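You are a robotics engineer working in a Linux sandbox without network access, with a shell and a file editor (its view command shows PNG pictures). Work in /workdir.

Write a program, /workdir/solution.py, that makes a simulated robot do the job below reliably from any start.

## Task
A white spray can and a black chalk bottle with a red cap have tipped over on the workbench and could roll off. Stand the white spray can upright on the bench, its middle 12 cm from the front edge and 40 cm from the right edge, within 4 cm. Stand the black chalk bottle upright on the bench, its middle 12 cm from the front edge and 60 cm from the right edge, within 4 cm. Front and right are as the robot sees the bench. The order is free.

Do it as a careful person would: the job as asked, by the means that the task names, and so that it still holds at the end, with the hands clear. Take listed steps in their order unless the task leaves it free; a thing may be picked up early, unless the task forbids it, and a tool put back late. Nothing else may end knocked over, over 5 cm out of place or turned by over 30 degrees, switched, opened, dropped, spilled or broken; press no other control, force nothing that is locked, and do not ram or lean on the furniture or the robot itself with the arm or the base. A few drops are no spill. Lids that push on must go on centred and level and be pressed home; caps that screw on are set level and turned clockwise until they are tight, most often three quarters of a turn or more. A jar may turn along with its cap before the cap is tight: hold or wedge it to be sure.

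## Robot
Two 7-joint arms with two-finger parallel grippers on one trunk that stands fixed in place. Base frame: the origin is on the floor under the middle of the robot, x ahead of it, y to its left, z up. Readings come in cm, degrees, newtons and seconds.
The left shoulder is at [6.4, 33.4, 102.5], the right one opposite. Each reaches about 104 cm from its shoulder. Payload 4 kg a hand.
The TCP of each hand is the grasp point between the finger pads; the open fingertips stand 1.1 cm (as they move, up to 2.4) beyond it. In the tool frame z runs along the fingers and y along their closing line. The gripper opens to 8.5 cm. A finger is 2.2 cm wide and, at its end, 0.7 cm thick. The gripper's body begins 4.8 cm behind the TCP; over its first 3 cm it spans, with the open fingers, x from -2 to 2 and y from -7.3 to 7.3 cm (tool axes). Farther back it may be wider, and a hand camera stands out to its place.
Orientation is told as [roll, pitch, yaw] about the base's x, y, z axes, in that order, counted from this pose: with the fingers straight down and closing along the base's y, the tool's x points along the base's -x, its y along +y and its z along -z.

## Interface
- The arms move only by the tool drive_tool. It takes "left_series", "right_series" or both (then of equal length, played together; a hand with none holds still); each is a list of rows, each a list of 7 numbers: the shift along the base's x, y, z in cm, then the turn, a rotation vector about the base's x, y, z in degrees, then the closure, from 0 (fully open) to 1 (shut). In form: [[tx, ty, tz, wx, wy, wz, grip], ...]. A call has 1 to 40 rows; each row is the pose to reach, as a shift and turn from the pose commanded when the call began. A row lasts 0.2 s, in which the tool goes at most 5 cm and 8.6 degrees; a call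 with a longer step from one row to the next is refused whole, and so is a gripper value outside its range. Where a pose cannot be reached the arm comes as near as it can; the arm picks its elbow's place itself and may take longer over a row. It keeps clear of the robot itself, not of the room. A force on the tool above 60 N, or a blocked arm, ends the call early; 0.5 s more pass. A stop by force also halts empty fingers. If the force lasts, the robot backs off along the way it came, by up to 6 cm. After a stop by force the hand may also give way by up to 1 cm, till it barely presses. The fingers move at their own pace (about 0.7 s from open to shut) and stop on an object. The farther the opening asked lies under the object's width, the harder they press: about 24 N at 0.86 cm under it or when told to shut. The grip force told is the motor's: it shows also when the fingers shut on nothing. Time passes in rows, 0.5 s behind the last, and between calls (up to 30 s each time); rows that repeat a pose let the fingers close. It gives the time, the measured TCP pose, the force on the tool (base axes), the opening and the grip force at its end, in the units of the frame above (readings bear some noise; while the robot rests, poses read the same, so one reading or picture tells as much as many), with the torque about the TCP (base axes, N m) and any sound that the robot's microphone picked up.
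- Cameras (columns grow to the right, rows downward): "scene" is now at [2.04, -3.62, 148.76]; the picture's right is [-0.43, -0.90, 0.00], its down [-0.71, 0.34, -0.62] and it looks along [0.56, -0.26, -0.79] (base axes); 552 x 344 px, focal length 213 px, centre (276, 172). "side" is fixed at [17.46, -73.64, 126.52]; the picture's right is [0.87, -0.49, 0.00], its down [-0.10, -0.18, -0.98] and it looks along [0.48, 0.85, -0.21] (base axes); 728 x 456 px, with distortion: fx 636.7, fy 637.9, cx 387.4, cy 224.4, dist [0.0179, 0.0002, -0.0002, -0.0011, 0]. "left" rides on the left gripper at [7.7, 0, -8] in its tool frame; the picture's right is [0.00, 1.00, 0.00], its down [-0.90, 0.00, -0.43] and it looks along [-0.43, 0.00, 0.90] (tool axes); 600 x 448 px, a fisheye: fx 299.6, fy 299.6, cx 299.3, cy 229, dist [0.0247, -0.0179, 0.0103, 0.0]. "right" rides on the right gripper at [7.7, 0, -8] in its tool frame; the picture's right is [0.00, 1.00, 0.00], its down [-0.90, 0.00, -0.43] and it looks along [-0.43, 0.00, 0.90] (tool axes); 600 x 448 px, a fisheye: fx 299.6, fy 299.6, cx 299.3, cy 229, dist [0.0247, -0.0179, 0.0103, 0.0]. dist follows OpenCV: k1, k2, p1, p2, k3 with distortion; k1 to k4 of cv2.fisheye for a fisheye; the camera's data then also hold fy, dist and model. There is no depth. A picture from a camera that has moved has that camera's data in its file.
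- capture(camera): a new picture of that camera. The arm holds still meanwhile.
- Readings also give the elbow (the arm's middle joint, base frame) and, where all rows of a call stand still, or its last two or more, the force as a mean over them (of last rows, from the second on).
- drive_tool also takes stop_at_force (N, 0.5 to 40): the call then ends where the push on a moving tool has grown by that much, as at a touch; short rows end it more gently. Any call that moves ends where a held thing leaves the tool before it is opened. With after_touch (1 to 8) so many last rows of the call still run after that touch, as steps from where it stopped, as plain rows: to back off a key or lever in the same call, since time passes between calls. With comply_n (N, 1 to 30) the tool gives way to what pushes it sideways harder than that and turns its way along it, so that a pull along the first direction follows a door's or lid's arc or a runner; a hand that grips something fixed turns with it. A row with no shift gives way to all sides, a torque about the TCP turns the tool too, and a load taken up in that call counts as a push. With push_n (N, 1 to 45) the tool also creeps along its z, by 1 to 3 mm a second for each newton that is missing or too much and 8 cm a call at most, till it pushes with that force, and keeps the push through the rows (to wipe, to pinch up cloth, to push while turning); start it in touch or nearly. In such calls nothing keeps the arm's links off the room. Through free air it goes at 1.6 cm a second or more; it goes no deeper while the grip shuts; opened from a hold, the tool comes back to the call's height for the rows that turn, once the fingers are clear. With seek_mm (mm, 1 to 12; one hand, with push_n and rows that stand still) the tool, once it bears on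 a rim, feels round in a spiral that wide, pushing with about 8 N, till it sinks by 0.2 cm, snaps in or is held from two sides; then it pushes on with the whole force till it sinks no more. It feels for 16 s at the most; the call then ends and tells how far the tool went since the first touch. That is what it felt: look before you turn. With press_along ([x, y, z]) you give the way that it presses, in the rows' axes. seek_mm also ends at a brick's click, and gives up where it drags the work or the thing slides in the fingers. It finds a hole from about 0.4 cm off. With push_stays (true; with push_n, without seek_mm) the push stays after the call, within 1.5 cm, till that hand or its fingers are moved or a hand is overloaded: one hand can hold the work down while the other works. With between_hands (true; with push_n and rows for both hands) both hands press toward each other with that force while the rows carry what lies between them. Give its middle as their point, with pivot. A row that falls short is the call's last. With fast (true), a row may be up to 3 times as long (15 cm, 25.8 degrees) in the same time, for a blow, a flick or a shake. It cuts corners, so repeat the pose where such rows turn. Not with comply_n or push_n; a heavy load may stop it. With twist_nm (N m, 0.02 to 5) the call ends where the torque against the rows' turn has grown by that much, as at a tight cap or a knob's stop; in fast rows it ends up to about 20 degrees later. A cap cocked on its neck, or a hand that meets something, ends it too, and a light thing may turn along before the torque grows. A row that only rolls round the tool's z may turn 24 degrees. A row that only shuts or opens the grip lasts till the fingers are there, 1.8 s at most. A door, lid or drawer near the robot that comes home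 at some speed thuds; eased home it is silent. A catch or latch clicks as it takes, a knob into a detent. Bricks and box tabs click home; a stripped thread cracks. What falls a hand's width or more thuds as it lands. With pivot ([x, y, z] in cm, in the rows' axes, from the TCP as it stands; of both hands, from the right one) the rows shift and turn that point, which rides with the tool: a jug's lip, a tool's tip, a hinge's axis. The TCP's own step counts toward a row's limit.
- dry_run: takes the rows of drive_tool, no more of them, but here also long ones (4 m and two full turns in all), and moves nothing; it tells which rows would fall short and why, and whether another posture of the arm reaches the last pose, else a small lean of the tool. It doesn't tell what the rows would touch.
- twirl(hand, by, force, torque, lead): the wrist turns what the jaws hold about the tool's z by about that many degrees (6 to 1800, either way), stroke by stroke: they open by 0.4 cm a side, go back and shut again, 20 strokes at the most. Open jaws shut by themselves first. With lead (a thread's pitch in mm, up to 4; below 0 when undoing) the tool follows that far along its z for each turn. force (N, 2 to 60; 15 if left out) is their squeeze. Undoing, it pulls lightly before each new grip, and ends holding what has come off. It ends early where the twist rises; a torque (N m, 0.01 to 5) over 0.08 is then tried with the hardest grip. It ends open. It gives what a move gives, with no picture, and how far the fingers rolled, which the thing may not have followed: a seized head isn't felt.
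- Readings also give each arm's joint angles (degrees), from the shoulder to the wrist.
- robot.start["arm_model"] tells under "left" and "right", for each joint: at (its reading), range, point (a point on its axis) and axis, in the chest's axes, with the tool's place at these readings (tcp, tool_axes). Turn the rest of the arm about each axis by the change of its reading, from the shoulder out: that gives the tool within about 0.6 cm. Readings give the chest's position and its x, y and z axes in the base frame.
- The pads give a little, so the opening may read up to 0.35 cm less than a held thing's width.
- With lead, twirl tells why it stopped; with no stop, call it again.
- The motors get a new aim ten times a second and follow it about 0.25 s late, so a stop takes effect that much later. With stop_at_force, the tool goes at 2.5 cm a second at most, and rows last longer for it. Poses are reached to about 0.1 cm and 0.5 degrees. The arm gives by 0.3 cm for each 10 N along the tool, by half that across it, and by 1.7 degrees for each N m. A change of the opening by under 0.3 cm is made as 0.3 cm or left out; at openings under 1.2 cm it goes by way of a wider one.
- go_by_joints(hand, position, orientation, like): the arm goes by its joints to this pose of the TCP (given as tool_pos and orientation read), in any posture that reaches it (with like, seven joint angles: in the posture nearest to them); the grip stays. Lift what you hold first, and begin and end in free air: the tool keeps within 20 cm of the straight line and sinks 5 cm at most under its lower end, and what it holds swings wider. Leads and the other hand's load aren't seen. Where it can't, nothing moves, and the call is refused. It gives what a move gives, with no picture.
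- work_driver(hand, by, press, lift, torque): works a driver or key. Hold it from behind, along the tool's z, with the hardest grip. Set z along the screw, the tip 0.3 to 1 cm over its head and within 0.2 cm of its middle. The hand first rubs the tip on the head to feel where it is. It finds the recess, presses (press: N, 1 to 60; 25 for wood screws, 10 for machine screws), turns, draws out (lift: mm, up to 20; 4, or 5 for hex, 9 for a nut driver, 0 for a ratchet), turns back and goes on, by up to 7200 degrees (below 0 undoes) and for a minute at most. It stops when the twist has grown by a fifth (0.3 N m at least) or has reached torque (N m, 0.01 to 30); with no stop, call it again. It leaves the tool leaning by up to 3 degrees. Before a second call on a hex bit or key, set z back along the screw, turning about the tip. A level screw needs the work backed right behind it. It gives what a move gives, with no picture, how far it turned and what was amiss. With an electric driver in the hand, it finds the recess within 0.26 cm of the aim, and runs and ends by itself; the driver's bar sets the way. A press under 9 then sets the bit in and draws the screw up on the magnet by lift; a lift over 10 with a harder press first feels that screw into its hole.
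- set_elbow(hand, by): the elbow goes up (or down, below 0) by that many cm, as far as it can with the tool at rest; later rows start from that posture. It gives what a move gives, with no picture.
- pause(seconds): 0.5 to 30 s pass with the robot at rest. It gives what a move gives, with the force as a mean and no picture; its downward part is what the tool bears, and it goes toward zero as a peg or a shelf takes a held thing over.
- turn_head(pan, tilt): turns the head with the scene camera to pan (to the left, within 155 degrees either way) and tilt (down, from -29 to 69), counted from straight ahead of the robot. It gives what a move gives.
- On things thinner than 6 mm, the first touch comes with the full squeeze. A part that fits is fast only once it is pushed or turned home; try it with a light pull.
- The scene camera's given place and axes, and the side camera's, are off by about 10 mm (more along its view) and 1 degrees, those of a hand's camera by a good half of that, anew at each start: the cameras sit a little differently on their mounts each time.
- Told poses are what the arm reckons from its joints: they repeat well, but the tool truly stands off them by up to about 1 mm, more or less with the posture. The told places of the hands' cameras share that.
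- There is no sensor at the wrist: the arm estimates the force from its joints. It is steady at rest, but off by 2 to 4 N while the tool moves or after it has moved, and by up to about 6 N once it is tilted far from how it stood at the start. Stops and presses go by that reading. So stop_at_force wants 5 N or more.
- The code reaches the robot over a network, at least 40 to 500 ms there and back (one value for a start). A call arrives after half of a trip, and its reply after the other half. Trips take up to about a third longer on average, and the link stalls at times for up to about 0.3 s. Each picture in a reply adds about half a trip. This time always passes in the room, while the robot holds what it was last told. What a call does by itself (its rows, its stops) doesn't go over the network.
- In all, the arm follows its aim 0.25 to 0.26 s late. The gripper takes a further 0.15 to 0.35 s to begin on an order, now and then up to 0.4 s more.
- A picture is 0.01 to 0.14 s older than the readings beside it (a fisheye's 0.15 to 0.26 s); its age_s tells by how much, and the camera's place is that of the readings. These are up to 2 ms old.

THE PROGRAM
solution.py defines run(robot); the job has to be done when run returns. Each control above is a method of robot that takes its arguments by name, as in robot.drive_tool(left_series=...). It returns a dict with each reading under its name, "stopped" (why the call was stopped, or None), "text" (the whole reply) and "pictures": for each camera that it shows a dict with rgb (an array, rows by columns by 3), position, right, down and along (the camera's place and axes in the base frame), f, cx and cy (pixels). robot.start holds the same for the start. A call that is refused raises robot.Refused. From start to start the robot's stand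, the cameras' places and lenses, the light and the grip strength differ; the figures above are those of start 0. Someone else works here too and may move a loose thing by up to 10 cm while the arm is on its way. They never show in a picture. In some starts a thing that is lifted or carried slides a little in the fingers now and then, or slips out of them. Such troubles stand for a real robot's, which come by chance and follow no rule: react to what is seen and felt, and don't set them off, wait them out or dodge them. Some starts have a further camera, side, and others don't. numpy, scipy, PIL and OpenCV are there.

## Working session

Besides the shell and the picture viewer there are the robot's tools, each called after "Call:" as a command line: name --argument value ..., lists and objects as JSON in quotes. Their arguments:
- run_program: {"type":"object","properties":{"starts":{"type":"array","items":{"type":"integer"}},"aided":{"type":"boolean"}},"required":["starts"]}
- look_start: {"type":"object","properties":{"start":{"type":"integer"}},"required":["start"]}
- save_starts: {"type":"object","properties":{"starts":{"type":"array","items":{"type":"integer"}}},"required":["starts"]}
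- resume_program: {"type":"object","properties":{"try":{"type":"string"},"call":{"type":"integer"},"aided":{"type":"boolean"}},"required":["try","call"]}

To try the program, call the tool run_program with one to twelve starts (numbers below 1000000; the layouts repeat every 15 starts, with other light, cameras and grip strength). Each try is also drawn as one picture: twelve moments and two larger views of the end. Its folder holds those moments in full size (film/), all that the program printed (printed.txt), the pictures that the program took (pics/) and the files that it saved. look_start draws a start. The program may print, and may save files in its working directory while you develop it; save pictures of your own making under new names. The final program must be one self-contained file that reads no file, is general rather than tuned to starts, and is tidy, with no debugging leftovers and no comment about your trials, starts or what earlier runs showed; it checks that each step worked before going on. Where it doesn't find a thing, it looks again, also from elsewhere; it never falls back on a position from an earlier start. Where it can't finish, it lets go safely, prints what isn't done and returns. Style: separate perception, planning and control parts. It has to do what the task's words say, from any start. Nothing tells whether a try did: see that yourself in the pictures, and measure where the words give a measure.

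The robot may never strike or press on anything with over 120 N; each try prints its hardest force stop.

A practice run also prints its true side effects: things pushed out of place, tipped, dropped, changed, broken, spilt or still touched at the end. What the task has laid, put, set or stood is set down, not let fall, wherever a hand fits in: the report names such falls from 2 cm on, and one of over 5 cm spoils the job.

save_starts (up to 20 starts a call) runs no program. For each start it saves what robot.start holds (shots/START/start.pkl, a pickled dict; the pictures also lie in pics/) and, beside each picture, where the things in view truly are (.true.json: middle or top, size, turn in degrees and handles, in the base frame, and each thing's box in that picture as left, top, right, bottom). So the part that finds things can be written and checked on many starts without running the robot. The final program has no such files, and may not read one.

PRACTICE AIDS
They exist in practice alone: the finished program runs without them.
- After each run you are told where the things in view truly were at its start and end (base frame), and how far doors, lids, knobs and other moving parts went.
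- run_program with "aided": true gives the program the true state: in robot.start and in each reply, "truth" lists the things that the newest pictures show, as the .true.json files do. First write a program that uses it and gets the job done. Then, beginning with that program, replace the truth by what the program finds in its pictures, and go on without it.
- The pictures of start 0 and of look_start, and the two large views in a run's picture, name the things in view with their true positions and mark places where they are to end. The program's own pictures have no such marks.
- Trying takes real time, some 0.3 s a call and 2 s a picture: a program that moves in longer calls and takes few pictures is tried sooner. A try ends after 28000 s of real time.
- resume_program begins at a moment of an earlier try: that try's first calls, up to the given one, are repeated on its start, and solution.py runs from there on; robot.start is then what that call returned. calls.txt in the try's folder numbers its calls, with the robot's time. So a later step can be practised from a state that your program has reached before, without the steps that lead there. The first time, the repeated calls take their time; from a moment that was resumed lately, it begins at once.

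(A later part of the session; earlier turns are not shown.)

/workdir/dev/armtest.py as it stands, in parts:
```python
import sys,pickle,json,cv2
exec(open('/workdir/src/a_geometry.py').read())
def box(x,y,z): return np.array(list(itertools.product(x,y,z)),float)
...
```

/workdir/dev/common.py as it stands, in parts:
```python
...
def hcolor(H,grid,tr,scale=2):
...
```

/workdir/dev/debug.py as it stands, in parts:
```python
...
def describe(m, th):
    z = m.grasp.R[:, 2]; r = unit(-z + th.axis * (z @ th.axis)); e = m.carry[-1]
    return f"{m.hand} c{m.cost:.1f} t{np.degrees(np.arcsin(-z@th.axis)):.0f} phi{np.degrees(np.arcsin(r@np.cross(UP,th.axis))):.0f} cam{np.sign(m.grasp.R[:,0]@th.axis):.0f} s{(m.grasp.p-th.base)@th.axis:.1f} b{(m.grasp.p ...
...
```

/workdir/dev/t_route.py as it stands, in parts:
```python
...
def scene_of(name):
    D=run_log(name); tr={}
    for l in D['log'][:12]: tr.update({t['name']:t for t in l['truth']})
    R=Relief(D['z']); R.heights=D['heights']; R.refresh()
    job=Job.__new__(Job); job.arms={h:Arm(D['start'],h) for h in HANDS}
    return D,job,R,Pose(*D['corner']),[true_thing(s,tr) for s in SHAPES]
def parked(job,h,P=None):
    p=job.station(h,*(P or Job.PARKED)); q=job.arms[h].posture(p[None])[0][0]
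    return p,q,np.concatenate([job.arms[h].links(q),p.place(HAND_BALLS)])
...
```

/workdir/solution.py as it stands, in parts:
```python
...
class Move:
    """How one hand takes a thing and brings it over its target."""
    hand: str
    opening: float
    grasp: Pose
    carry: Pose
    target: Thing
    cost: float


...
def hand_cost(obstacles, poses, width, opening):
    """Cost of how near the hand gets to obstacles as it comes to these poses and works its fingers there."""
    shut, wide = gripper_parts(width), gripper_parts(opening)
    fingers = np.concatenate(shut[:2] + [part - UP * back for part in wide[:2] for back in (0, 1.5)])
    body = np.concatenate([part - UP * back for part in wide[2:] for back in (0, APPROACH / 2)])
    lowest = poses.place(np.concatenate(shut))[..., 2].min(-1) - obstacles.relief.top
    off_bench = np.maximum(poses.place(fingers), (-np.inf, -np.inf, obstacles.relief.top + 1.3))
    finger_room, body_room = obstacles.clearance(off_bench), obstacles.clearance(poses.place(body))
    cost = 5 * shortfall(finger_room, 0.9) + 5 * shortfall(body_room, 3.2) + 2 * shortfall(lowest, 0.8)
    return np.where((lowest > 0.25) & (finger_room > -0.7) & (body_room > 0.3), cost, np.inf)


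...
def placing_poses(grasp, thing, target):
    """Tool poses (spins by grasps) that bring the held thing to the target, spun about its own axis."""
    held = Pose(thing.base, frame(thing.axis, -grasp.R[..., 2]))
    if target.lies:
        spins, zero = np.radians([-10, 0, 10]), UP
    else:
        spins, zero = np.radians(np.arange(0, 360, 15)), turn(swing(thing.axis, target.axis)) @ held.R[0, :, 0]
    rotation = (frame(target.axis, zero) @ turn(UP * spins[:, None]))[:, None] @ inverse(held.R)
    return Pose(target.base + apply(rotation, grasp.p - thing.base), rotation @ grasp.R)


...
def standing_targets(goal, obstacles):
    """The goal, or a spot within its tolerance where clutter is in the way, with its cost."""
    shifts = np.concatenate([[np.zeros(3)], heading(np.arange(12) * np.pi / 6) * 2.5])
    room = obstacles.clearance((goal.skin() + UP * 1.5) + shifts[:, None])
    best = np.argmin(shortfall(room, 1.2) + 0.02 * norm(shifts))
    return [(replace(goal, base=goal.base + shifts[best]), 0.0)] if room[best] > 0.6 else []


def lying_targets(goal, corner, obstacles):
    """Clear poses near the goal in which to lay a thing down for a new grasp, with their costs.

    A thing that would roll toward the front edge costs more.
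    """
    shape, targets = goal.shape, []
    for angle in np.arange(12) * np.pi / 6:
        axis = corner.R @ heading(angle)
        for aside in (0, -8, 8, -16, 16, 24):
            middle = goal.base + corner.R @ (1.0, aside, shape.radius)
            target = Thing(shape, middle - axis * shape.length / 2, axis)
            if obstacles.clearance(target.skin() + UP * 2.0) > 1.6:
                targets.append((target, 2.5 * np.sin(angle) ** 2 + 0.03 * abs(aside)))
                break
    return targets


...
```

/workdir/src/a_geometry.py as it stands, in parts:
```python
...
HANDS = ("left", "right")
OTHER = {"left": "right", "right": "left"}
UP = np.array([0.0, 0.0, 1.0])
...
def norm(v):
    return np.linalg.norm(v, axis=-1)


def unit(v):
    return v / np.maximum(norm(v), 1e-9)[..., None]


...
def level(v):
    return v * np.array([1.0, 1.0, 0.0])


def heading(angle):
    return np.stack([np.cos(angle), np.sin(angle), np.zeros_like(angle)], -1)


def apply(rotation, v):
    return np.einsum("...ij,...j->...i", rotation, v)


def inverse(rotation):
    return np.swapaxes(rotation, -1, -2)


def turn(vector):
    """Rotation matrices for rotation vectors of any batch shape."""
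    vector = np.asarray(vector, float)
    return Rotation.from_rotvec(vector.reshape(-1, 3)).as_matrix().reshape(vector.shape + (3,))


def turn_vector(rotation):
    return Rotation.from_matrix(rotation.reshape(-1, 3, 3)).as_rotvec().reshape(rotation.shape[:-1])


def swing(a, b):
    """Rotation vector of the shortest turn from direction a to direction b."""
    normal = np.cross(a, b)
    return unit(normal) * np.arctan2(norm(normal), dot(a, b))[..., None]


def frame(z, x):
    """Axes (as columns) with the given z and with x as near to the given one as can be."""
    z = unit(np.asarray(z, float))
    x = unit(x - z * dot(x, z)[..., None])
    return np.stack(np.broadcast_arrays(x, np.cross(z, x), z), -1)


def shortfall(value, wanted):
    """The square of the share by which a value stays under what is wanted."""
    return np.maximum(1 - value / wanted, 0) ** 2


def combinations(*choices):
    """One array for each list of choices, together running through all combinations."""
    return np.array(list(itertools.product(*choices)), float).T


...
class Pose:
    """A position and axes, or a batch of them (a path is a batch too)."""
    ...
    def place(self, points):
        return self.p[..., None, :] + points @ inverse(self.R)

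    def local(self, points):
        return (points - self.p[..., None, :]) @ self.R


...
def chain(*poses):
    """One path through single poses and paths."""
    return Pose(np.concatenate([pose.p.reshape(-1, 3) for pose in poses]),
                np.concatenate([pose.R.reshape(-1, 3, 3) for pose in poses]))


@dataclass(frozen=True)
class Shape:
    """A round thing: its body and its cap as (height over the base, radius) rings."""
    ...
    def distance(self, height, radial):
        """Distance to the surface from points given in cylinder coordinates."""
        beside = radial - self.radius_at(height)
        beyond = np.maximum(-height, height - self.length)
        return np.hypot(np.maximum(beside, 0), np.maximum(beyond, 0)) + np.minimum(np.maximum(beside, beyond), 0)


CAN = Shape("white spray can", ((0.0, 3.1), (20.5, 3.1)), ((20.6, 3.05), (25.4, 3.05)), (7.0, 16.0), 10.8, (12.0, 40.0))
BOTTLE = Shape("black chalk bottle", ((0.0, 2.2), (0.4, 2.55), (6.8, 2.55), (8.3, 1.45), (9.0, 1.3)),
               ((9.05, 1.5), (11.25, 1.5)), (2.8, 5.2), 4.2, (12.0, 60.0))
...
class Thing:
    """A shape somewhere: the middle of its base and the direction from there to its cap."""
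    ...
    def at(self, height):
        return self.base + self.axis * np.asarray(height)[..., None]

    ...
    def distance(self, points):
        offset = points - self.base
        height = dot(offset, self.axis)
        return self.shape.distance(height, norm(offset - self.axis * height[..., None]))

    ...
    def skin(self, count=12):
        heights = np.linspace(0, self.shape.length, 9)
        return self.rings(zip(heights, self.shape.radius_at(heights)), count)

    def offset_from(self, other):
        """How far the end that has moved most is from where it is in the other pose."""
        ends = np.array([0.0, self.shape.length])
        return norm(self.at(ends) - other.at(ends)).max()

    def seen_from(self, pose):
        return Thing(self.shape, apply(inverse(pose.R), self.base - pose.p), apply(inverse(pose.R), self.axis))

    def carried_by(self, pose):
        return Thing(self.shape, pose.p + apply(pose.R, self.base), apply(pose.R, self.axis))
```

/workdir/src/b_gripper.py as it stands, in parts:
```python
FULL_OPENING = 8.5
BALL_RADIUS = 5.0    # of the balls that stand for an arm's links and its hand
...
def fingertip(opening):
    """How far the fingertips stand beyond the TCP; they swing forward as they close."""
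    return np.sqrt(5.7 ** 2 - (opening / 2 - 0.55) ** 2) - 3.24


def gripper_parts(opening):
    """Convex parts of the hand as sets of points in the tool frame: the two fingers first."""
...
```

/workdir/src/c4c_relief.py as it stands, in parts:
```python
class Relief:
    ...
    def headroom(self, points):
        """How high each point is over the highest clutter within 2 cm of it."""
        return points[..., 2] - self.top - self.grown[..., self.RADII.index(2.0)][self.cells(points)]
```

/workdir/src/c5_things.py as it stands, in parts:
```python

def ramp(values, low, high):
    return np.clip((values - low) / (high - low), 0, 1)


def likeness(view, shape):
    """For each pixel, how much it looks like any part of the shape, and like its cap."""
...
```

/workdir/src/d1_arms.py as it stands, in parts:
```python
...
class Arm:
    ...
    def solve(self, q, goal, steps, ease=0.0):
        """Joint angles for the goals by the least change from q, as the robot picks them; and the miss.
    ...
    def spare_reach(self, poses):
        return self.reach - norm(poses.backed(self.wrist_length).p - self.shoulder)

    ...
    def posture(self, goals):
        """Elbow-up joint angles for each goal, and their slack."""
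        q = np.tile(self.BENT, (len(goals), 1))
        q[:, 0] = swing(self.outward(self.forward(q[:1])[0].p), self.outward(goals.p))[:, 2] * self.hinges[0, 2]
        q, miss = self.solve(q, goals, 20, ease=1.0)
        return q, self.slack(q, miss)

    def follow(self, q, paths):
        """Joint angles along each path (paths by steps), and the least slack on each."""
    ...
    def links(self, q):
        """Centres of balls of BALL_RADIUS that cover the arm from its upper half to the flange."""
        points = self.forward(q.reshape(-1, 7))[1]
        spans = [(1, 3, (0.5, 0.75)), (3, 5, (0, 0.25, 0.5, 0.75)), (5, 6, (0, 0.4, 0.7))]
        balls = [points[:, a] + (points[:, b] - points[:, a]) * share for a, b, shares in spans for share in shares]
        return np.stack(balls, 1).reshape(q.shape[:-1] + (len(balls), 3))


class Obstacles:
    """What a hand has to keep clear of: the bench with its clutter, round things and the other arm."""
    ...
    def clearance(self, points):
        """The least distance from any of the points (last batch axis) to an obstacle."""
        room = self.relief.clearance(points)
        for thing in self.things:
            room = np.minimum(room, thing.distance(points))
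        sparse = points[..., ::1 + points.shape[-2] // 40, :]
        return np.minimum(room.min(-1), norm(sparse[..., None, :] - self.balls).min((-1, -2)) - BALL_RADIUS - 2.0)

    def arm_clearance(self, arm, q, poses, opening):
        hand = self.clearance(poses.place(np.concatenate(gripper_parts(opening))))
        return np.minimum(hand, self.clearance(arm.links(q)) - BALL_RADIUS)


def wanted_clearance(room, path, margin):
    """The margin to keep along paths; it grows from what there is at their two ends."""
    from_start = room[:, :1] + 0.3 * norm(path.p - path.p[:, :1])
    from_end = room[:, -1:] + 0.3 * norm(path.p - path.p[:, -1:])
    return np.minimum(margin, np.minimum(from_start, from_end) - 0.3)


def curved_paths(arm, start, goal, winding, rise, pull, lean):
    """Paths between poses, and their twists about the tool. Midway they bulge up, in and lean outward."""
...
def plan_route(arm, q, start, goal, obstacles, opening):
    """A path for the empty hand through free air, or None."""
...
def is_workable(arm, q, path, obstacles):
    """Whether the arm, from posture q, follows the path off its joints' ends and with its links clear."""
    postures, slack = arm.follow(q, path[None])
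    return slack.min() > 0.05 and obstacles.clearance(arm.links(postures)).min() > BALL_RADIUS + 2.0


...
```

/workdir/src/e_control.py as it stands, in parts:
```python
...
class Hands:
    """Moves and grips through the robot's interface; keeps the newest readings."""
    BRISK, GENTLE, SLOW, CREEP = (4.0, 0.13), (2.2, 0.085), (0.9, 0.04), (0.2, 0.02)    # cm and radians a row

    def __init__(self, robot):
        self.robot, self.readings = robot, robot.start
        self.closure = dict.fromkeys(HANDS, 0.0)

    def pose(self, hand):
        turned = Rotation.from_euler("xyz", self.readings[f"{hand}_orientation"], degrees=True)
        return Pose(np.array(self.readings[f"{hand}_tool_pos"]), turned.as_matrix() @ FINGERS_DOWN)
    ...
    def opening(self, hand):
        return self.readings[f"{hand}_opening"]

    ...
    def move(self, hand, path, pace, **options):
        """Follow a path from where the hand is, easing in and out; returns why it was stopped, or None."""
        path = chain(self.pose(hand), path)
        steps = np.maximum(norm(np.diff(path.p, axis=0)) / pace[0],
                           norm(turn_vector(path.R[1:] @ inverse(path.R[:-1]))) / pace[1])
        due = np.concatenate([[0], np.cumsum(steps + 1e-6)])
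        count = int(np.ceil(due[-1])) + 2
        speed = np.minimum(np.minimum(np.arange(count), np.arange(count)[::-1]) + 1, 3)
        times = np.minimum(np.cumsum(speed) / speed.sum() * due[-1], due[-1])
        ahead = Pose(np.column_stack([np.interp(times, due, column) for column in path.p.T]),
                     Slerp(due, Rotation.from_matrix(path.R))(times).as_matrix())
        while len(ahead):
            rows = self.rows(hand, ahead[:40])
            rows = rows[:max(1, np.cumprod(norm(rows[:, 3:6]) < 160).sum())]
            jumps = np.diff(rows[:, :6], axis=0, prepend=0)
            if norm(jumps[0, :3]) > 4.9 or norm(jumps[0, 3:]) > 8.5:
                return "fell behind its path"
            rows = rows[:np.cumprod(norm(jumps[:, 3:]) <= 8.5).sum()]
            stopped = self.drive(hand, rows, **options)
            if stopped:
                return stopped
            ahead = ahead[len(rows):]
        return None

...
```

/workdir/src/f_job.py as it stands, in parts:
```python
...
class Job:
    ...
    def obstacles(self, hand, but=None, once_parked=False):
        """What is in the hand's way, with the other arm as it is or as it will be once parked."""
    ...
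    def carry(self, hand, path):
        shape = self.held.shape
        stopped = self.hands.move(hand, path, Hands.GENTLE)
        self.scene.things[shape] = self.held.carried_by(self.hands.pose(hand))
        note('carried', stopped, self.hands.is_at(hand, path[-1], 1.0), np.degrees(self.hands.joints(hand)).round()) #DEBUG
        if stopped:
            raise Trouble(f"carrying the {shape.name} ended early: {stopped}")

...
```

```bash
cd /workdir; cat > src/d2_moves.py <<'E'


APPROACH = 10.0    # length of the hand's straight way to a thing and away from it
HOVER = 2.2        # height of a carried thing over the bench, over the clutter and over its place
LIFT = 3.0         # how far a thing is raised, at the least, before it is carried off
EASY = 7.5         # a move that costs less is taken without looking for a way round


@dataclass
class Grasps(Batch):
    pose: Pose
    q: np.ndarray
    opening: np.ndarray
    cost: np.ndarray


@dataclass
class Move:
    """How one hand takes a thing and brings it over its target."""
    hand: str
    opening: float
    grasp: Pose
    carry: Pose
    target: Thing
    cost: float


def drawn_back(poses):
    """Where the hand comes from to reach these poses, and goes to from them: back along its fingers, never down."""
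    return poses.shifted(np.maximum(-APPROACH * poses.R[..., 2], (-np.inf, -np.inf, 0.0)))


def comfort_cost(arm, poses, slack):
    return 3 * shortfall(arm.spare_reach(poses), 4.0) + 3 * shortfall(slack, 0.35)


def arm_cost(arm, obstacles, poses):
    """Postures for working at these poses, and the cost of getting near the arm's limits or its links near obstacles."""
    q, slack = arm.posture(poses)
    back, miss = arm.solve(q, drawn_back(poses), 6)
    slack = np.minimum(slack, arm.slack(back, miss))
    room = obstacles.clearance(np.concatenate([arm.links(q), arm.links(back)], 1)) - BALL_RADIUS
    return q, np.where((slack > 0.1) & (room > 2.5), comfort_cost(arm, poses, slack) + 3 * shortfall(room, 5.0), np.inf)


def hand_cost(obstacles, poses, width, opening):
    """Cost of how near the hand gets to obstacles as it comes to these poses and works its fingers there."""
    shut, wide = gripper_parts(width), gripper_parts(opening)
    fingers = np.concatenate(shut[:2] + [part - UP * back for part in wide[:2] for back in (0, 1.5)])
    fingers = np.maximum(poses.place(fingers), (-np.inf, -np.inf, obstacles.relief.top + 1.3))
    body = np.concatenate([pose.place(np.concatenate(wide[2:])) for pose in (poses, drawn_back(poses))], 1)
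    lowest = poses.place(np.concatenate(shut))[..., 2].min(-1) - obstacles.relief.top
    finger_room, body_room = obstacles.clearance(fingers), obstacles.clearance(body)
    cost = 5 * shortfall(finger_room, 0.9) + 5 * shortfall(body_room, 3.2) + 2 * shortfall(lowest, 0.8)
    return np.where((lowest > 0.25) & (finger_room > -0.7) & (body_room > 0.3), cost, np.inf)


def plan_grasps(arm, thing, obstacles, failed):
    """A varied choice of grasps across the thing's body. Deep ones near its centre of mass cost least."""
    shape, width = thing.shape, 2 * thing.shape.radius
    rolls = np.radians(np.arange(-21, 22, 7) if thing.lies else np.arange(0, 360, 20))
    roll, slant, side, height, stand_off = combinations(
        rolls, np.radians(np.arange(-45, 53, 7.5)), (1, -1), np.linspace(*shape.holds, 5), np.arange(-0.5, 1.2, 0.4))
    radial = heading(roll) @ frame(thing.axis, UP if thing.lies else heading(0.0)).T
    along = -radial * np.cos(slant)[:, None] - thing.axis * np.sin(slant)[:, None]
    poses = Pose(thing.at(height) + radial * stand_off[:, None], frame(along, side[:, None] * thing.axis))
    cost = 4 * shortfall(fingertip(width) - stand_off, 2.6) + 30 * ((height - shape.balance) / shape.length) ** 2
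    for pose in failed:
        cost += 4 * ramp(norm(poses.p - pose.p) + 5 * norm(along - pose.R[:, 2]), 3.0, 0.5)

    keep = arm.spare_reach(poses) > 0.7
    keep[keep] = thing.distance(poses[keep].place(np.concatenate(gripper_parts(width)[4:]))).min(-1) > 0.35
    poses, cost = poses[keep], cost[keep]
    openings = width + np.array([1.1, 2.2])
    by_opening = np.stack([hand_cost(obstacles, poses, width, opening) for opening in openings]) + [[0.6], [0.0]]
    keep = np.isfinite(by_opening.min(0))
    q, strain = arm_cost(arm, obstacles, poses[keep])
    grasps = Grasps(poses[keep], q, openings[by_opening.argmin(0)][keep], (cost + by_opening.min(0))[keep] + strain)
    return grasps[varied(grasps.cost, 3 * grasps.pose.R.reshape(-1, 9), 120)]


def placing_poses(grasp, thing, target):
    """Tool poses (spins by grasps) that bring the held thing to the target, spun about its own axis."""
    held = Pose(thing.base, frame(thing.axis, -grasp.R[..., 2]))
    if target.lies:
        spins, zero = np.radians([-10, 0, 10]), UP
    else:
        spins, zero = np.radians(np.arange(0, 360, 15)), turn(swing(thing.axis, target.axis)) @ held.R[0, :, 0]
    rotation = (frame(target.axis, zero) @ turn(UP * spins[:, None]))[:, None] @ inverse(held.R)
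    return Pose(target.base + apply(rotation, grasp.p - thing.base), rotation @ grasp.R)


def carry_paths(start, end, winding, shift_end, yaw_start, tip_start):
    """Paths that keep the fingers' closing line level; the last three say when each part of the motion is made."""
    share = np.linspace(0, 1, 25)
    first, last = (Rotation.from_matrix(pose.R).as_euler("ZXY").T[..., None] for pose in (start, end))
    change = (last - first + np.pi) % (2 * np.pi) - np.pi
    shifted, tipped = ramp(share, 0, shift_end[:, None]), ramp(share, tip_start[:, None], 1)
    yaw = first[0] + (change[0] + 2 * np.pi * winding[:, None]) * ramp(share - yaw_start[:, None], 0, 0.65)
    roll = first[1] * ramp(share, 0.25, 0) + last[1] * ramp(share, 0.75, 1)
    axes = turn(yaw[..., None] * UP) @ turn(roll[..., None] * (1, 0, 0))
    axes = axes @ turn((first[2] + change[2] * tipped)[..., None] * (0, 1, 0))
    return Pose(start.p[:, None] + (end.p - start.p)[:, None] * np.stack([shifted, shifted, tipped], -1), axes)


def raised_over(relief, paths, load):
    """The paths, raised where the load (points in the tool's frame) would pass too low."""
    lack = np.maximum(HOVER - relief.headroom(paths.place(load[:, None])).min(-1), 0)
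    step = np.arange(lack.shape[1])
    return paths.shifted(UP * (lack[:, None] - 0.12 * (step[:, None] - step) ** 2).max(-1)[..., None])


def fall_risk(relief, paths, held):
    """How much harm a slip could do along each path: by time, height, clutter below and a slanting grip."""
    things = Thing(held.shape, held.base[:, None], held.axis[:, None]).carried_by(paths)
    topples = ramp(things.tilt, 0.1, 0.5)
    fallen = unit(level(things.axis)) * topples[..., None] * held.shape.length
    landing = level(things.base[..., None, :] + fallen[..., None, :] * np.linspace(0, 1, 7)[:, None]) + UP * relief.top
    cluttered = ramp(-relief.headroom(landing).min(-1), 0.6, 1.4)
    height = things.at(held.shape.balance)[..., 2] - relief.top - held.shape.radius
    harm = (1 + height / 4) * (cluttered + topples * (0.2 + 3 * np.abs(paths.R[..., 2, 1])))
    return (harm[:, 1:] * path_lengths(paths, (3.0, 0.13))).sum(1)


def plan_carries(hand, arm, grasps, thing, targets, obstacles, lift):
    """Moves that lift the thing from one of the grasps and carry it over one of the targets (pose, cost)."""
    width = 2 * thing.shape.radius
    if not len(grasps.cost) or not targets:
        return []
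    options = [placing_poses(grasps.pose, thing, target) for target, _ in targets]
    places = chain(*options)
    goal = np.concatenate([np.full(option.p.size // 3, number) for number, option in enumerate(options)])
    grip = np.arange(len(places)) % len(grasps.cost)
    keep = arm.spare_reach(places.shifted(UP * HOVER)) > 1.0
    places, goal, grip = places[keep], goal[keep], grip[keep]
    cost = (grasps.cost[grip] + np.array([extra for _, extra in targets])[goal] + arm_cost(arm, obstacles, places)[1]
            + hand_cost(obstacles, places, width, width + 2.2))
    turned = turn_vector(places.R @ inverse(grasps.pose.R[grip]))
    chosen = varied(cost + 0.7 * norm(turned), 2 * places.R.reshape(-1, 9), 30)
    if not len(chosen):
        return []

    pick, slanted, winding, *timing = combinations(chosen, {0, lift > 0}, (0, -1, 1), (0.5, 1), (0, 0.35), (0, 0.45))
    pick = pick.astype(int)
    start, end = grasps.pose[grip[pick]], places[pick].shifted(UP * HOVER)
    lifted = start.shifted(lift * (UP - 0.7 * slanted[:, None] * level(start.R[..., 2])))
    paths = carry_paths(lifted, end, winding, *timing)
    keep = (path_lengths(paths, (np.inf, 1.0)).sum(1) < 5.0) & (arm.spare_reach(paths).min(1) > 0.5)
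    pick, start, lifted, end, paths = pick[keep], start[keep], lifted[keep], end[keep], paths[keep]
    if not len(pick):
        return []

    hand_points = np.tile(np.concatenate(gripper_parts(width)), (len(pick), 1, 1))
    load = np.concatenate([start.local(thing.skin(8)), hand_points], 1)
    paths = raised_over(obstacles.relief, paths, load)
    postures, slack = arm.follow(grasps.q[grip[pick]], paths)
    room = np.minimum(obstacles.clearance(paths.place(load[:, None])),
                      obstacles.clearance(arm.links(postures)) - BALL_RADIUS - 1.5).min(1)
    total = (cost[pick] + 0.1 * norm(level(lifted.p - start.p)) + 4 * shortfall(room, 2.0)
             + comfort_cost(arm, paths, slack).max(1) + 0.04 * fall_risk(obstacles.relief, paths, thing.seen_from(start)))
    total[(slack.min(1) < 0.06) | (room < 1.0)] = np.inf
    return [Move(hand, grasps.opening[grip[pick[i]]], start[i], chain(start[i], lifted[i], paths[i], end[i]),
                 targets[goal[pick[i]]][0], total[i]) for i in varied(total, 2 * end.R.reshape(-1, 9), 12)]


def standing_targets(goal, obstacles):
    """The goal, or a spot within its tolerance where clutter is in the way, with its cost."""
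    shifts = np.concatenate([[np.zeros(3)], heading(np.arange(12) * np.pi / 6) * 2.5])
    room = obstacles.clearance((goal.skin() + UP * 1.5) + shifts[:, None])
    best = np.argmin(shortfall(room, 1.2) + 0.02 * norm(shifts))
    return [(replace(goal, base=goal.base + shifts[best]), 0.0)] if room[best] > 0.6 else []


def lying_targets(goal, corner, obstacles):
    """Clear poses near the goal in which to lay a thing down for a new grasp, with their costs.

    A thing that would roll toward the front edge costs more.
    """
    shape, targets = goal.shape, []
    for angle in np.arange(12) * np.pi / 6:
        axis = corner.R @ heading(angle)
        for aside in (0, -8, 8, -16, 16, 24):
            middle = goal.base + corner.R @ (1.0, aside, shape.radius)
            target = Thing(shape, middle - axis * shape.length / 2, axis)
            if obstacles.clearance(target.skin() + UP * 2.0) > 1.6:
                targets.append((target, 1.5 * np.sin(angle) ** 2 + 0.03 * abs(aside)))
                break
    return targets


def plan_moves(arms, thing, goal, corner, obstacles, failed):
    """Yield moves to try in turn: straight to the goal, or first to a pose from which that is easier.

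    obstacles: for each hand. failed: tool poses of grasps that did not work; they are shunned.
    """
    def grasps_of(subject):
        return {hand: plan_grasps(arms[hand], subject, obstacles[hand], failed) for hand in HANDS}

    def moves_to(subject, grasps, targets):
        return [move for hand in HANDS
                for move in plan_carries(hand, arms[hand], grasps[hand], subject, targets, obstacles[hand], LIFT)]

    upright, grasps = standing_targets(goal, obstacles["left"]), grasps_of(thing)
    moves = sorted(moves_to(thing, grasps, upright), key=lambda move: move.cost)
    yield from (move for move in moves if move.cost < EASY)
    moves = [move for move in moves if move.cost >= EASY]
    for target, extra in lying_targets(goal, corner, obstacles["left"]):
        onward = moves_to(target, grasps_of(target), upright) if target.offset_from(thing) > 4.0 else []
        if onward:
            extra += 1.0 + min(move.cost for move in onward)
            moves += moves_to(thing, grasps, [(target, extra)])[:4]
    yield from sorted(moves, key=lambda move: move.cost)
E
python - <<'E'
p='/workdir/src/a_geometry.py'; s=open(p).read()
s=s.replace('''def shortfall(value, wanted):''','''def ramp(values, low, high):
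    return np.clip((values - low) / (high - low), 0, 1)


def shortfall(value, wanted):''')
s=s.replace('''@dataclass(frozen=True)
class Shape:''','''def path_lengths(paths, units):
    """The length of each step along paths, in units of a shift or of a turn, whichever is more."""
    turned = turn_vector(paths.R[..., 1:, :, :] @ inverse(paths.R[..., :-1, :, :]))
    return np.maximum(norm(np.diff(paths.p, axis=-2)) / units[0], norm(turned) / units[1])


@dataclass(frozen=True)
class Shape:''')
open(p,'w').write(s)
p='/workdir/src/c5_things.py'; s=open(p).read()
s=s.replace('''def ramp(values, low, high):
    return np.clip((values - low) / (high - low), 0, 1)

''','')
open(p,'w').write(s)
p='/workdir/src/d1_arms.py'; s=open(p).read()
s=s.replace('''def wanted_clearance(''','''def varied(cost, traits, count):
    """Indices of cheap candidates, best first; each one taken makes those with traits near to its own cost more."""
    cost, chosen = np.array(cost), []
    while len(chosen) < count and np.isfinite(cost).any():
        chosen.append(np.argmin(cost))
        cost += 0.6 * ramp(norm(traits - traits[chosen[-1]]), 1.0, 0.0)
        cost[chosen[-1]] = np.inf
    return np.array(chosen, int)


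def wanted_clearance(''')
open(p,'w').write(s)
p='/workdir/src/e_control.py'; s=open(p).read()
s=s.replace('''        steps = np.maximum(norm(np.diff(path.p, axis=0)) / pace[0],
                           norm(turn_vector(path.R[1:] @ inverse(path.R[:-1]))) / pace[1])
        due = np.concatenate([[0], np.cumsum(steps + 1e-6)])
''','''        due = np.concatenate([[0], np.cumsum(path_lengths(path, pace) + 1e-6)])
''').replace("(2.2, 0.085)","(3.0, 0.125)")
open(p,'w').write(s)
E
cd dev; cat > t_moves.py <<'E'
from t_route import *
def show(job,R,corner,th,oth,n=4):
    goal=Thing(th.shape,corner.p+corner.R@(*th.shape.place,0.),UP)
    ob={h:Obstacles(R,[oth],parked(job,OTHER[h])[2]) for h in HANDS}
    t=time.time(); M=list(itertools.islice(plan_moves(job.arms,th,goal,corner,ob,[]),n)); print(th.shape.name,len(M),round(time.time()-t,1),'s')
    for m in M:
        arm=job.arms[m.hand]; p,q,_=parked(job,m.hand)
        r=plan_route(arm,q,p,drawn_back(m.grasp),Obstacles(R,[oth,th],ob[m.hand].balls),FULL_OPENING)
        low=m.carry[-1].shifted(-UP*HOVER); held=th.seen_from(m.grasp[None]); T=th.seen_from(m.grasp).carried_by(m.carry)
        print('  ',describe(m,th),'risk',fall_risk(R,m.carry[None],held).round(),'rows',path_lengths(m.carry,(3,.125)).sum().round(),r is not None and is_workable(arm,q,chain(r,m.carry,low,drawn_back(low)),ob[m.hand]))
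        if m is M[0]: print('      low',(T.skin()[...,2].min(-1)-R.top)[::2].round(1),'\n      x  ',T.middle[::2,0].round(),'\n      tilt',np.degrees(T.tilt)[::2].round(),'\n      head',np.degrees(np.arctan2(T.axis[::2,1],T.axis[::2,0])).round())
    return M
if __name__=='__main__':
  for name in sys.argv[1:]:
    D,job,R,corner,(can,bot)=scene_of(name); g=Thing(CAN,corner.p+corner.R@(*CAN.place,0.),UP); print(name)
    show(job,R,corner,can,bot); M=show(job,R,corner,bot,g)
    if M[0].target.lies: show(job,R,corner,M[0].target,g,2)
E
python t_moves.py 008_start6 009_start11 009_start8
```

```text
008_start6
white spray can 4 2.8 s
   right c1.8 t22 phi7 cam1 s9.3 b0.3 o8.4 endz[ 0.21  0.9  -0.38] tgt[ 54. -30. 101.][0. 0. 1.] risk [31.] rows 24.0 True
      low [0.  5.5 5.  4.6 4.2 3.8 3.4 2.9 2.5 2.3 2.2 2.2 2.5 3. ] 
      x   [72. 72. 69. 66. 63. 60. 57. 54. 55. 55. 55. 54. 54. 54.] 
      tilt [90. 90. 90. 90. 90. 90. 90. 82. 68. 55. 41. 27. 14.  0.] 
      head [129. 129. 122. 116. 109. 102.  96.  89.  82.  77.  77.  77.  77.  77.]
   right c1.9 t22 phi7 cam1 s9.3 b0.3 o8.4 endz[-0.03  0.92 -0.38] tgt[ 54. -30. 101.][0. 0. 1.] risk [33.] rows 24.0 True
   right c1.9 t22 phi7 cam-1 s9.3 b0.3 o8.4 endz[ 0.21  0.9  -0.38] tgt[ 54. -30. 101.][0. 0. 1.] risk [31.] rows 24.0 True
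   right c2.0 t30 phi7 cam-1 s11.5 b0.3 o8.4 endz[ 0.19  0.84 -0.5 ] tgt[ 54. -30. 101.][0. 0. 1.] risk [31.] rows 24.0 True
black chalk bottle 4 65.6 s
   left c6.2 t-7 phi-21 cam1 s3.4 b1.1 o7.3 endz[-0.03 -0.21 -0.98] tgt[ 55. -10.  91.][-0.9 -0.5  0. ] risk [21.] rows 19.0 True
      low [-0.   3.1  2.9  3.4  4.   4.1  4.1  3.6  2.7  2.6  2.5  2.5  2.3  2.2] 
      x   [80. 80. 76. 72. 68. 65. 61. 57. 57. 56. 56. 56. 55. 55.] 
      tilt [90. 90. 90. 90. 90. 90. 90. 90. 90. 90. 90. 90. 90. 90.] 
      head [ -69.  -69.  -69.  -69.  -69.  -69.  -77.  -88.  -98. -108. -119. -129. -140. -150.]
   left c6.2 t-7 phi-21 cam-1 s3.4 b1.1 o7.3 endz[-0.03 -0.21 -0.98] tgt[ 55. -10.  91.][-0.9 -0.5  0. ] risk [21.] rows 19.0 True
   left c6.3 t-15 phi-14 cam-1 s2.8 b1.1 o6.2 endz[-0.14 -0.27 -0.95] tgt[ 55. -10.  91.][-0.9 -0.5  0. ] risk [21.] rows 20.0 True
   left c6.4 t-22 phi-14 cam1 s3.4 b1.1 o6.2 endz[-0.25 -0.33 -0.91] tgt[ 55. -10.  91.][-0.9 -0.5  0. ] risk [21.] rows 20.0 True
black chalk bottle 2 5.9 s
   left c0.8 t45 phi-0 cam-1 s4.6 b0.3 o7.3 endz[ 0.18 -0.68 -0.71] tgt[ 54. -10.  94.][0. 0. 1.] risk [5.] rows 19.0 True
      low [0.  3.  2.7 2.4 2.2 2.2 2.2 2.2 2.2 2.2 2.2 2.2 2.2 2.3] 
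      x   [55. 55. 55. 54. 54. 54. 54. 53. 54. 54. 54. 54. 54. 54.] 
      tilt [90. 90. 83. 75. 68. 60. 53. 45. 38. 30. 23. 15.  8.  0.] 
      head [-150. -150. -150. -150. -150. -150. -142. -133. -123. -113. -104.  -94.  -85.  -90.]
   left c0.8 t45 phi-0 cam-1 s4.6 b0.3 o7.3 endz[ 0.35 -0.61 -0.71] tgt[ 54. -10.  94.][0. 0. 1.] risk [6.] rows 20.0 True
009_start11
white spray can 4 1.8 s
   right c4.2 t15 phi21 cam1 s9.2 b0.7 o8.4 endz[-0.05  0.96 -0.26] tgt[ 59. -20. 100.][0. 0. 1.] risk [35.] rows 23.0 True
      low [0.3 4.2 4.6 4.4 4.1 4.  4.  3.2 2.8 2.6 2.5 2.6 2.9 3.4] 
      x   [77. 76. 73. 70. 67. 64. 61. 58. 59. 59. 59. 59. 59. 59.] 
      tilt [90. 90. 90. 90. 90. 90. 90. 82. 68. 55. 41. 27. 14.  0.] 
      head [ 129.  129.  124.  120.  115.  111.  106.  101.   97.   93.   93.   93.   93. -172.]
   right c4.3 t15 phi21 cam1 s9.2 b0.7 o8.4 endz[ 0.44  0.86 -0.26] tgt[ 59. -20. 100.][0. 0. 1.] risk [38.] rows 25.0 True
   right c4.4 t22 phi21 cam1 s9.2 b0.7 o8.4 endz[-0.05  0.92 -0.38] tgt[ 59. -20. 100.][0. 0. 1.] risk [35.] rows 23.0 True
   right c4.5 t22 phi21 cam1 s9.2 b0.7 o8.4 endz[ 0.19  0.9  -0.38] tgt[ 59. -20. 100.][0. 0. 1.] risk [37.] rows 25.0 True
black chalk bottle 4 58.6 s
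   left c5.5 t-15 phi-21 cam1 s3.4 b1.1 o7.3 endz[-0.14 -0.27 -0.95] tgt[60.  0. 90.][-0.9 -0.5  0. ] risk [27.] rows 20.0 True
      low [0.2 5.1 4.5 3.5 4.2 4.4 4.3 3.6 2.6 2.5 2.4 2.4 2.3 2.2] 
      x   [85. 85. 81. 78. 74. 70. 66. 62. 62. 61. 61. 61. 60. 60.] 
      tilt [90. 90. 90. 90. 90. 90. 90. 90. 90. 90. 90. 90. 90. 90.] 
      head [ -69.  -69.  -69.  -69.  -69.  -69.  -77.  -88.  -98. -108. -119. -129. -140. -150.]
   left c5.5 t-15 phi-21 cam-1 s3.4 b1.1 o7.3 endz[-0.14 -0.27 -0.95] tgt[60.  0. 90.][-0.9 -0.5  0. ] risk [27.] rows 20.0 True
   left c5.5 t-15 phi-21 cam1 s3.4 b1.1 o7.3 endz[-0.14 -0.27 -0.95] tgt[60.  0. 90.][-0.9 -0.5  0. ] risk [27.] rows 20.0 True
   left c5.5 t-15 phi-21 cam-1 s3.4 b1.1 o7.3 endz[-0.14 -0.27 -0.95] tgt[60.  0. 90.][-0.9 -0.5  0. ] risk [27.] rows 20.0 True
black chalk bottle 2 5.0 s
   left c0.8 t45 phi0 cam-1 s4.6 b0.3 o7.3 endz[ 0.18 -0.68 -0.71] tgt[59.  0. 93.][0. 0. 1.] risk [5.] rows 19.0 True
      low [0.  3.  2.7 2.4 2.2 2.2 2.2 2.2 2.2 2.2 2.2 2.2 2.2 2.3] 
      x   [60. 60. 60. 59. 59. 59. 59. 58. 59. 59. 59. 59. 59. 59.] 
      tilt [90. 90. 83. 75. 68. 60. 53. 45. 38. 30. 23. 15.  8.  0.] 
      head [-150. -150. -150. -150. -150. -150. -142. -133. -123. -113. -104.  -94.  -85.  -90.]
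   left c0.8 t45 phi0 cam-1 s4.6 b0.3 o7.3 endz[ 0.35 -0.61 -0.71] tgt[59.  0. 93.][0. 0. 1.] risk [6.] rows 20.0 True
009_start8
white spray can 4 1.7 s
   right c3.3 t8 phi21 cam1 s9.2 b0.7 o8.4 endz[ 0.21  0.97 -0.13] tgt[ 59. -25. 101.][0. 0. 1.] risk [35.] rows 24.0 True
      low [0.  5.1 4.6 4.1 4.  4.1 3.7 2.8 2.4 2.2 2.1 2.2 2.5 3. ] 
      x   [77. 76. 73. 70. 67. 64. 62. 59. 59. 59. 59. 59. 59. 59.] 
      tilt [90. 90. 90. 90. 90. 90. 90. 82. 68. 55. 41. 27. 14.  0.] 
      head [129. 129. 122. 116. 109. 103.  96.  90.  83.  78.  78.  78.  78. -13.]
   right c3.5 t8 phi21 cam1 s9.2 b0.7 o8.4 endz[ 0.45  0.88 -0.13] tgt[ 59. -25. 101.][0. 0. 1.] risk [39.] rows 26.0 True
   right c3.5 t8 phi21 cam1 s9.2 b0.7 o8.4 endz[-0.05  0.99 -0.13] tgt[ 59. -25. 101.][0. 0. 1.] risk [37.] rows 24.0 True
   right c3.5 t8 phi21 cam1 s9.2 b0.7 o8.4 endz[-0.05  0.99 -0.13] tgt[ 59. -25. 101.][0. 0. 1.] risk [39.] rows 24.0 True
black chalk bottle 4 54.0 s
   left c11.0 t-7 phi-21 cam1 s2.8 b1.1 o7.3 endz[ 0.21 -0.03 -0.98] tgt[60. -5. 91.][ 0.5 -0.9  0. ] risk [21.] rows 14.0 True
      low [-0.   4.7  4.1  3.6  4.   4.1  3.9  3.2  2.5  2.4  2.4  2.3  2.3  2.2] 
      x   [85. 85. 80. 76. 72. 68. 64. 60. 60. 60. 60. 60. 60. 60.] 
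      tilt [90. 90. 90. 90. 90. 90. 90. 90. 90. 90. 90. 90. 90. 90.] 
      head [-69. -69. -68. -67. -66. -64. -63. -62. -61. -60. -60. -60. -60. -60.]
   left c11.0 t-7 phi-21 cam-1 s2.8 b1.1 o7.3 endz[ 0.21 -0.03 -0.98] tgt[60. -5. 91.][ 0.5 -0.9  0. ] risk [21.] rows 14.0 True
   left c11.1 t-7 phi-21 cam1 s2.8 b1.1 o7.3 endz[-0.08 -0.2  -0.98] tgt[60. -5. 91.][ 0.5 -0.9  0. ] risk [23.] rows 14.0 True
   left c11.1 t-7 phi-21 cam-1 s2.8 b1.1 o7.3 endz[-0.08 -0.2  -0.98] tgt[60. -5. 91.][ 0.5 -0.9  0. ] risk [23.] rows 14.0 True
black chalk bottle 2 3.7 s
   right c2.0 t22 phi-0 cam1 s4.6 b0.3 o7.3 endz[ 0.65 -0.65 -0.38] tgt[59. -5. 94.][0. 0. 1.] risk [4.] rows 14.0 False
      low [0.  3.  2.7 2.4 2.3 2.2 2.2 2.2 2.2 2.2 2.2 2.2 2.2 2.3] 
      x   [60. 60. 60. 60. 59. 59. 59. 59. 59. 59. 59. 59. 59. 59.] 
      tilt [90. 90. 83. 75. 68. 60. 53. 45. 38. 30. 23. 15.  8.  0.] 
      head [-60. -60. -60. -60. -60. -60. -58. -56. -55. -53. -51. -49. -47. -51.]
   right c2.1 t22 phi-0 cam1 s4.6 b0.3 o7.3 endz[ 0.8  -0.46 -0.38] tgt[59. -5. 94.][0. 0. 1.] risk [4.] rows 15.0 False
```

```bash
cd /workdir/dev; cat > t_rel.py <<'E'
from t_route import *
ims=[]
for name in sys.argv[1:]:
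    D,job,R,corner,_=scene_of(name); tr={}
    for l in D['log'][:15]: tr.update({t['name']+str(t.get('size',[0])[0])+str(t.get('centre',[0,0])[1]>-5):t for t in l['truth'] if not t['name'].startswith(('fly','chalk'))})
    s=np.s_[100:380,170:640]; im=hcolor(R.heights[s],R.grid[s],tr,1); cv2.putText(im,name,(4,270),0,0.5,(255,255,255),1); ims.append(im)
while len(ims)%3: ims.append(ims[0]*0)
cv2.imwrite('m1.png',np.vstack([np.hstack(ims[k:k+3]) for k in range(0,len(ims),3)]))
E
python t_rel.py 008_start8 009_start8 009_start9 009_start10 009_start11 008_start6 008_start5 008_start7
```

```text
(no output)
```

View /workdir/dev/m1.png

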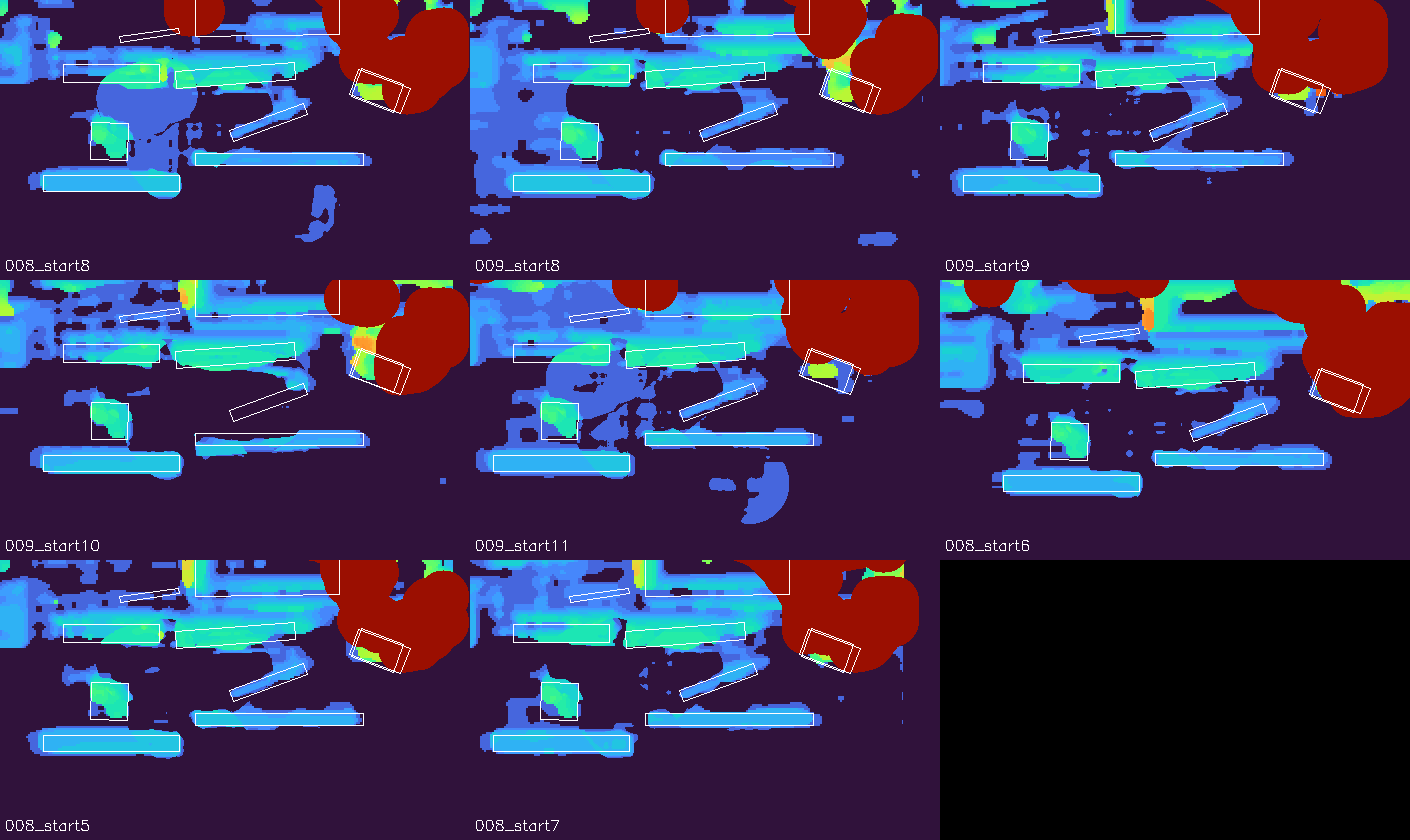

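```bash
cd /workdir/dev; cat > t_det.py <<'E'
from t_route import *
D,job,R,corner,(can,bot)=scene_of(sys.argv[1]); g=Thing(CAN,corner.p+corner.R@(*CAN.place,0.),UP); goal=Thing(BOTTLE,corner.p+corner.R@(*BOTTLE.place,0.),UP)
ob={h:Obstacles(R,[g],parked(job,OTHER[h])[2]) for h in HANDS}; up=standing_targets(goal,ob['left']); print(R.top,corner.p,bot.middle)
t=time.time(); G={h:plan_grasps(job.arms[h],bot,ob[h],[]) for h in HANDS}; print(time.time()-t,[(len(x.cost),x.cost[:3]) for x in G.values()])
for tg,ex in lying_targets(goal,corner,ob['left']):
    t=time.time(); f=plan_carries('left',job.arms['left'],G['left'],bot,[(tg,ex)],ob['left'],LIFT); t1=time.time()
    G2={h:plan_grasps(job.arms[h],tg,ob[h],[]) for h in HANDS}; t2=time.time()
    o=[plan_carries(h,job.arms[h],G2[h],tg,up,ob[h],LIFT) for h in HANDS]
    print(tg.middle.round(),tg.axis.round(1),f and f[0].cost.round(1),[m and m[0].cost.round(1) for m in o],[(len(x.cost),x.cost[:1]) for x in G2.values()],np.round([t1-t,t2-t1,time.time()-t2],1))
E
python t_det.py 009_start8
```

```text
88.03149884268193 [ 46.9  -64.83  88.03] [85.3  13.24 90.5 ]
0.18917369842529297 [(96, array([5.45, 5.45, 6.26])), (0, array([], dtype=float64))]
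[60. -5. 91.] [1. 0. 0.] 6.9 [[], []] [(120, array([0.4])), (120, array([0.4]))] [1.2 1.6 0.7]
[60. -5. 91.] [0.9 0.5 0. ] 7.5 [np.float64(3.1), []] [(120, array([0.42])), (120, array([0.4]))] [1.4 1.6 1.5]
[60. -5. 91.] [0.5 0.9 0. ] 9.2 [np.float64(1.2), np.float64(6.5)] [(120, array([0.5])), (120, array([0.4]))] [0.9 1.4 1.8]
[60. -5. 91.] [-0.  1.  0.] 11.3 [np.float64(1.2), np.float64(2.5)] [(120, array([0.48])), (120, array([0.4]))] [0.1 1.7 3. ]
[60. -5. 91.] [-0.5  0.9  0. ] [] [np.float64(0.8), np.float64(0.8)] [(120, array([0.48])), (120, array([0.4]))] [0.  1.8 4. ]
[60. -5. 91.] [-0.9  0.5  0. ] [] [np.float64(0.9), np.float64(0.9)] [(120, array([0.48])), (120, array([0.4]))] [0.  1.6 4.1]
[60. -5. 91.] [-1. -0.  0.] 17.4 [np.float64(0.9), np.float64(0.9)] [(120, array([0.48])), (120, array([0.4]))] [0.  1.5 4.5]
[60. -5. 91.] [-0.9 -0.5  0. ] 9.9 [np.float64(0.8), np.float64(0.9)] [(120, array([0.48])), (120, array([0.4]))] [0.2 1.5 3.5]
[60. -5. 91.] [-0.5 -0.9  0. ] 9.1 [np.float64(1.4), np.float64(1.4)] [(120, array([0.49])), (120, array([0.4]))] [0.7 1.4 2.9]
[60. -5. 91.] [ 0. -1.  0.] 8.8 [np.float64(5.5), np.float64(4.8)] [(120, array([0.4])), (120, array([0.4]))] [1.  1.6 2.3]
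[60. -5. 91.] [ 0.5 -0.9  0. ] 8.0 [[], np.float64(2.0)] [(120, array([0.4])), (120, array([0.4]))] [1.  1.8 2.1]
[60. -5. 91.] [ 0.9 -0.5  0. ] 7.2 [[], np.float64(3.2)] [(120, array([0.4])), (120, array([0.4]))] [1.1 1.7 1.8]
```

```bash
cd /workdir/dev; cat > t_r2.py <<'E'
from t_route import *
D,job,R,corner,(can,bot)=scene_of('009_start8'); can=Thing(CAN,corner.p+corner.R@(*CAN.place,0.),UP); goal=Thing(BOTTLE,corner.p+corner.R@(*BOTTLE.place,0.),UP)
ob={h:Obstacles(R,[can],parked(job,OTHER[h])[2]) for h in HANDS}
T=lying_targets(goal,corner,ob['left']); G=plan_grasps(job.arms['left'],bot,ob['left'],[])
for k in (0,7):
    m=plan_carries('left',job.arms['left'],G,bot,[(T[k][0],0)],ob['left'],LIFT)[0]; arm=job.arms['left']; pl=m.carry[-1].shifted(-UP*HOVER)[None]
    P,S=arm.follow(arm.posture(m.grasp[None])[0],m.carry[None])
    print(describe(m,bot),'grasp',arm_cost(arm,ob['left'],m.grasp[None])[1],hand_cost(ob['left'],m.grasp[None],5.1,7.3),arm.spare_reach(m.grasp),'place',arm_cost(arm,ob['left'],pl)[1],hand_cost(ob['left'],pl,5.1,7.3),arm.spare_reach(m.carry).min(),S.min())
bot=T[10][0]
m=next(plan_moves(job.arms,bot,goal,corner,ob,[]))
arm=job.arms[m.hand]; p,q,_=parked(job,m.hand); o=Obstacles(R,[can,bot],ob[m.hand].balls); g=drawn_back(m.grasp)
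print(describe(m,bot),g.p,g.R[:,2],arm.spare_reach(g))
winding, rise, pull, lean = combinations((0,), (0, 8, 16, 26), (0, 10), (0, 0.35))
paths, twist = curved_paths(arm, p, g, winding, rise, pull, lean)
postures, slack = arm.follow(q, paths); room = o.arm_clearance(arm, postures, paths, FULL_OPENING)
ok=(room >= wanted_clearance(room, paths, 4.0)).all(1)
print(ok.astype(int),'\n',slack[:,3:].min(1).round(1), twist[0])
for i in (3,7,11): print(room[i,12:].round(1),slack[i,12:].round(1),arm.spare_reach(paths[i])[12:].round())
E
python t_r2.py
```

```text
left c6.9 t-7 phi-21 cam1 s2.8 b1.1 o7.3 endz[ 0.13  0.   -0.99] tgt[60. -5. 91.][1. 0. 0.] grasp [0.28] [3.19] 2.772951312987388 place [0.] [0.] 2.1710567546359414 0.45474611356573247
left c9.5 t-7 phi-21 cam-1 s2.8 b1.1 o7.3 endz[-0.03 -0.21 -0.98] tgt[60. -5. 91.][-0.9 -0.5  0. ] grasp [0.28] [3.19] 2.772951312987388 place [0.] [0.] 0.3427092656426396 0.18183045015132052
right c2.0 t22 phi-0 cam1 s4.6 b0.3 o7.3 endz[ 0.65 -0.65 -0.38] tgt[59. -5. 94.][0. 0. 1.] [ 61.2   -7.23 100.12] [-0.19  0.33 -0.92] 5.353220115061717
[0 0 0 0 0 0 0 0 0 0 0 0 0 0 0 0] 
 [ 0.4  0.4  0.4  0.4  0.3  0.4  0.4  0.4 -1.   0.4  0.2  0.4 -1.   0.2 -1.   0.3] 1.1339932386065152
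[ 5.9  5.9  5.9  5.9  5.7  3.7  1.8 -1.6 -2.9 -1.3 -1.3  0.3  2.9] [0.5 0.5 0.6 0.6 0.6 0.7 0.7 0.9 1.  0.9 0.7 0.6 0.4] [33. 33. 32. 31. 30. 29. 28. 24. 20. 16. 12.  9.  5.]
[ 5.9  5.9  5.9  5.9  5.9  5.9  5.1  1.  -2.  -1.2 -0.5  0.5  2.9] [0.8 0.8 0.8 0.8 0.9 0.9 0.9 0.9 0.8 0.8 0.7 0.6 0.4] [26. 26. 25. 25. 24. 23. 22. 20. 17. 14. 11.  8.  5.]
[ 5.9  5.9  5.9  5.9  5.9  5.9  5.9  5.9  3.2 -0.3  1.6  0.8  2.9] [0.6 0.6 0.6 0.6 0.6 0.7 0.7 0.7 0.7 0.6 0.6 0.5 0.4] [19. 18. 18. 18. 17. 17. 16. 15. 13. 12. 10.  7.  5.]
```

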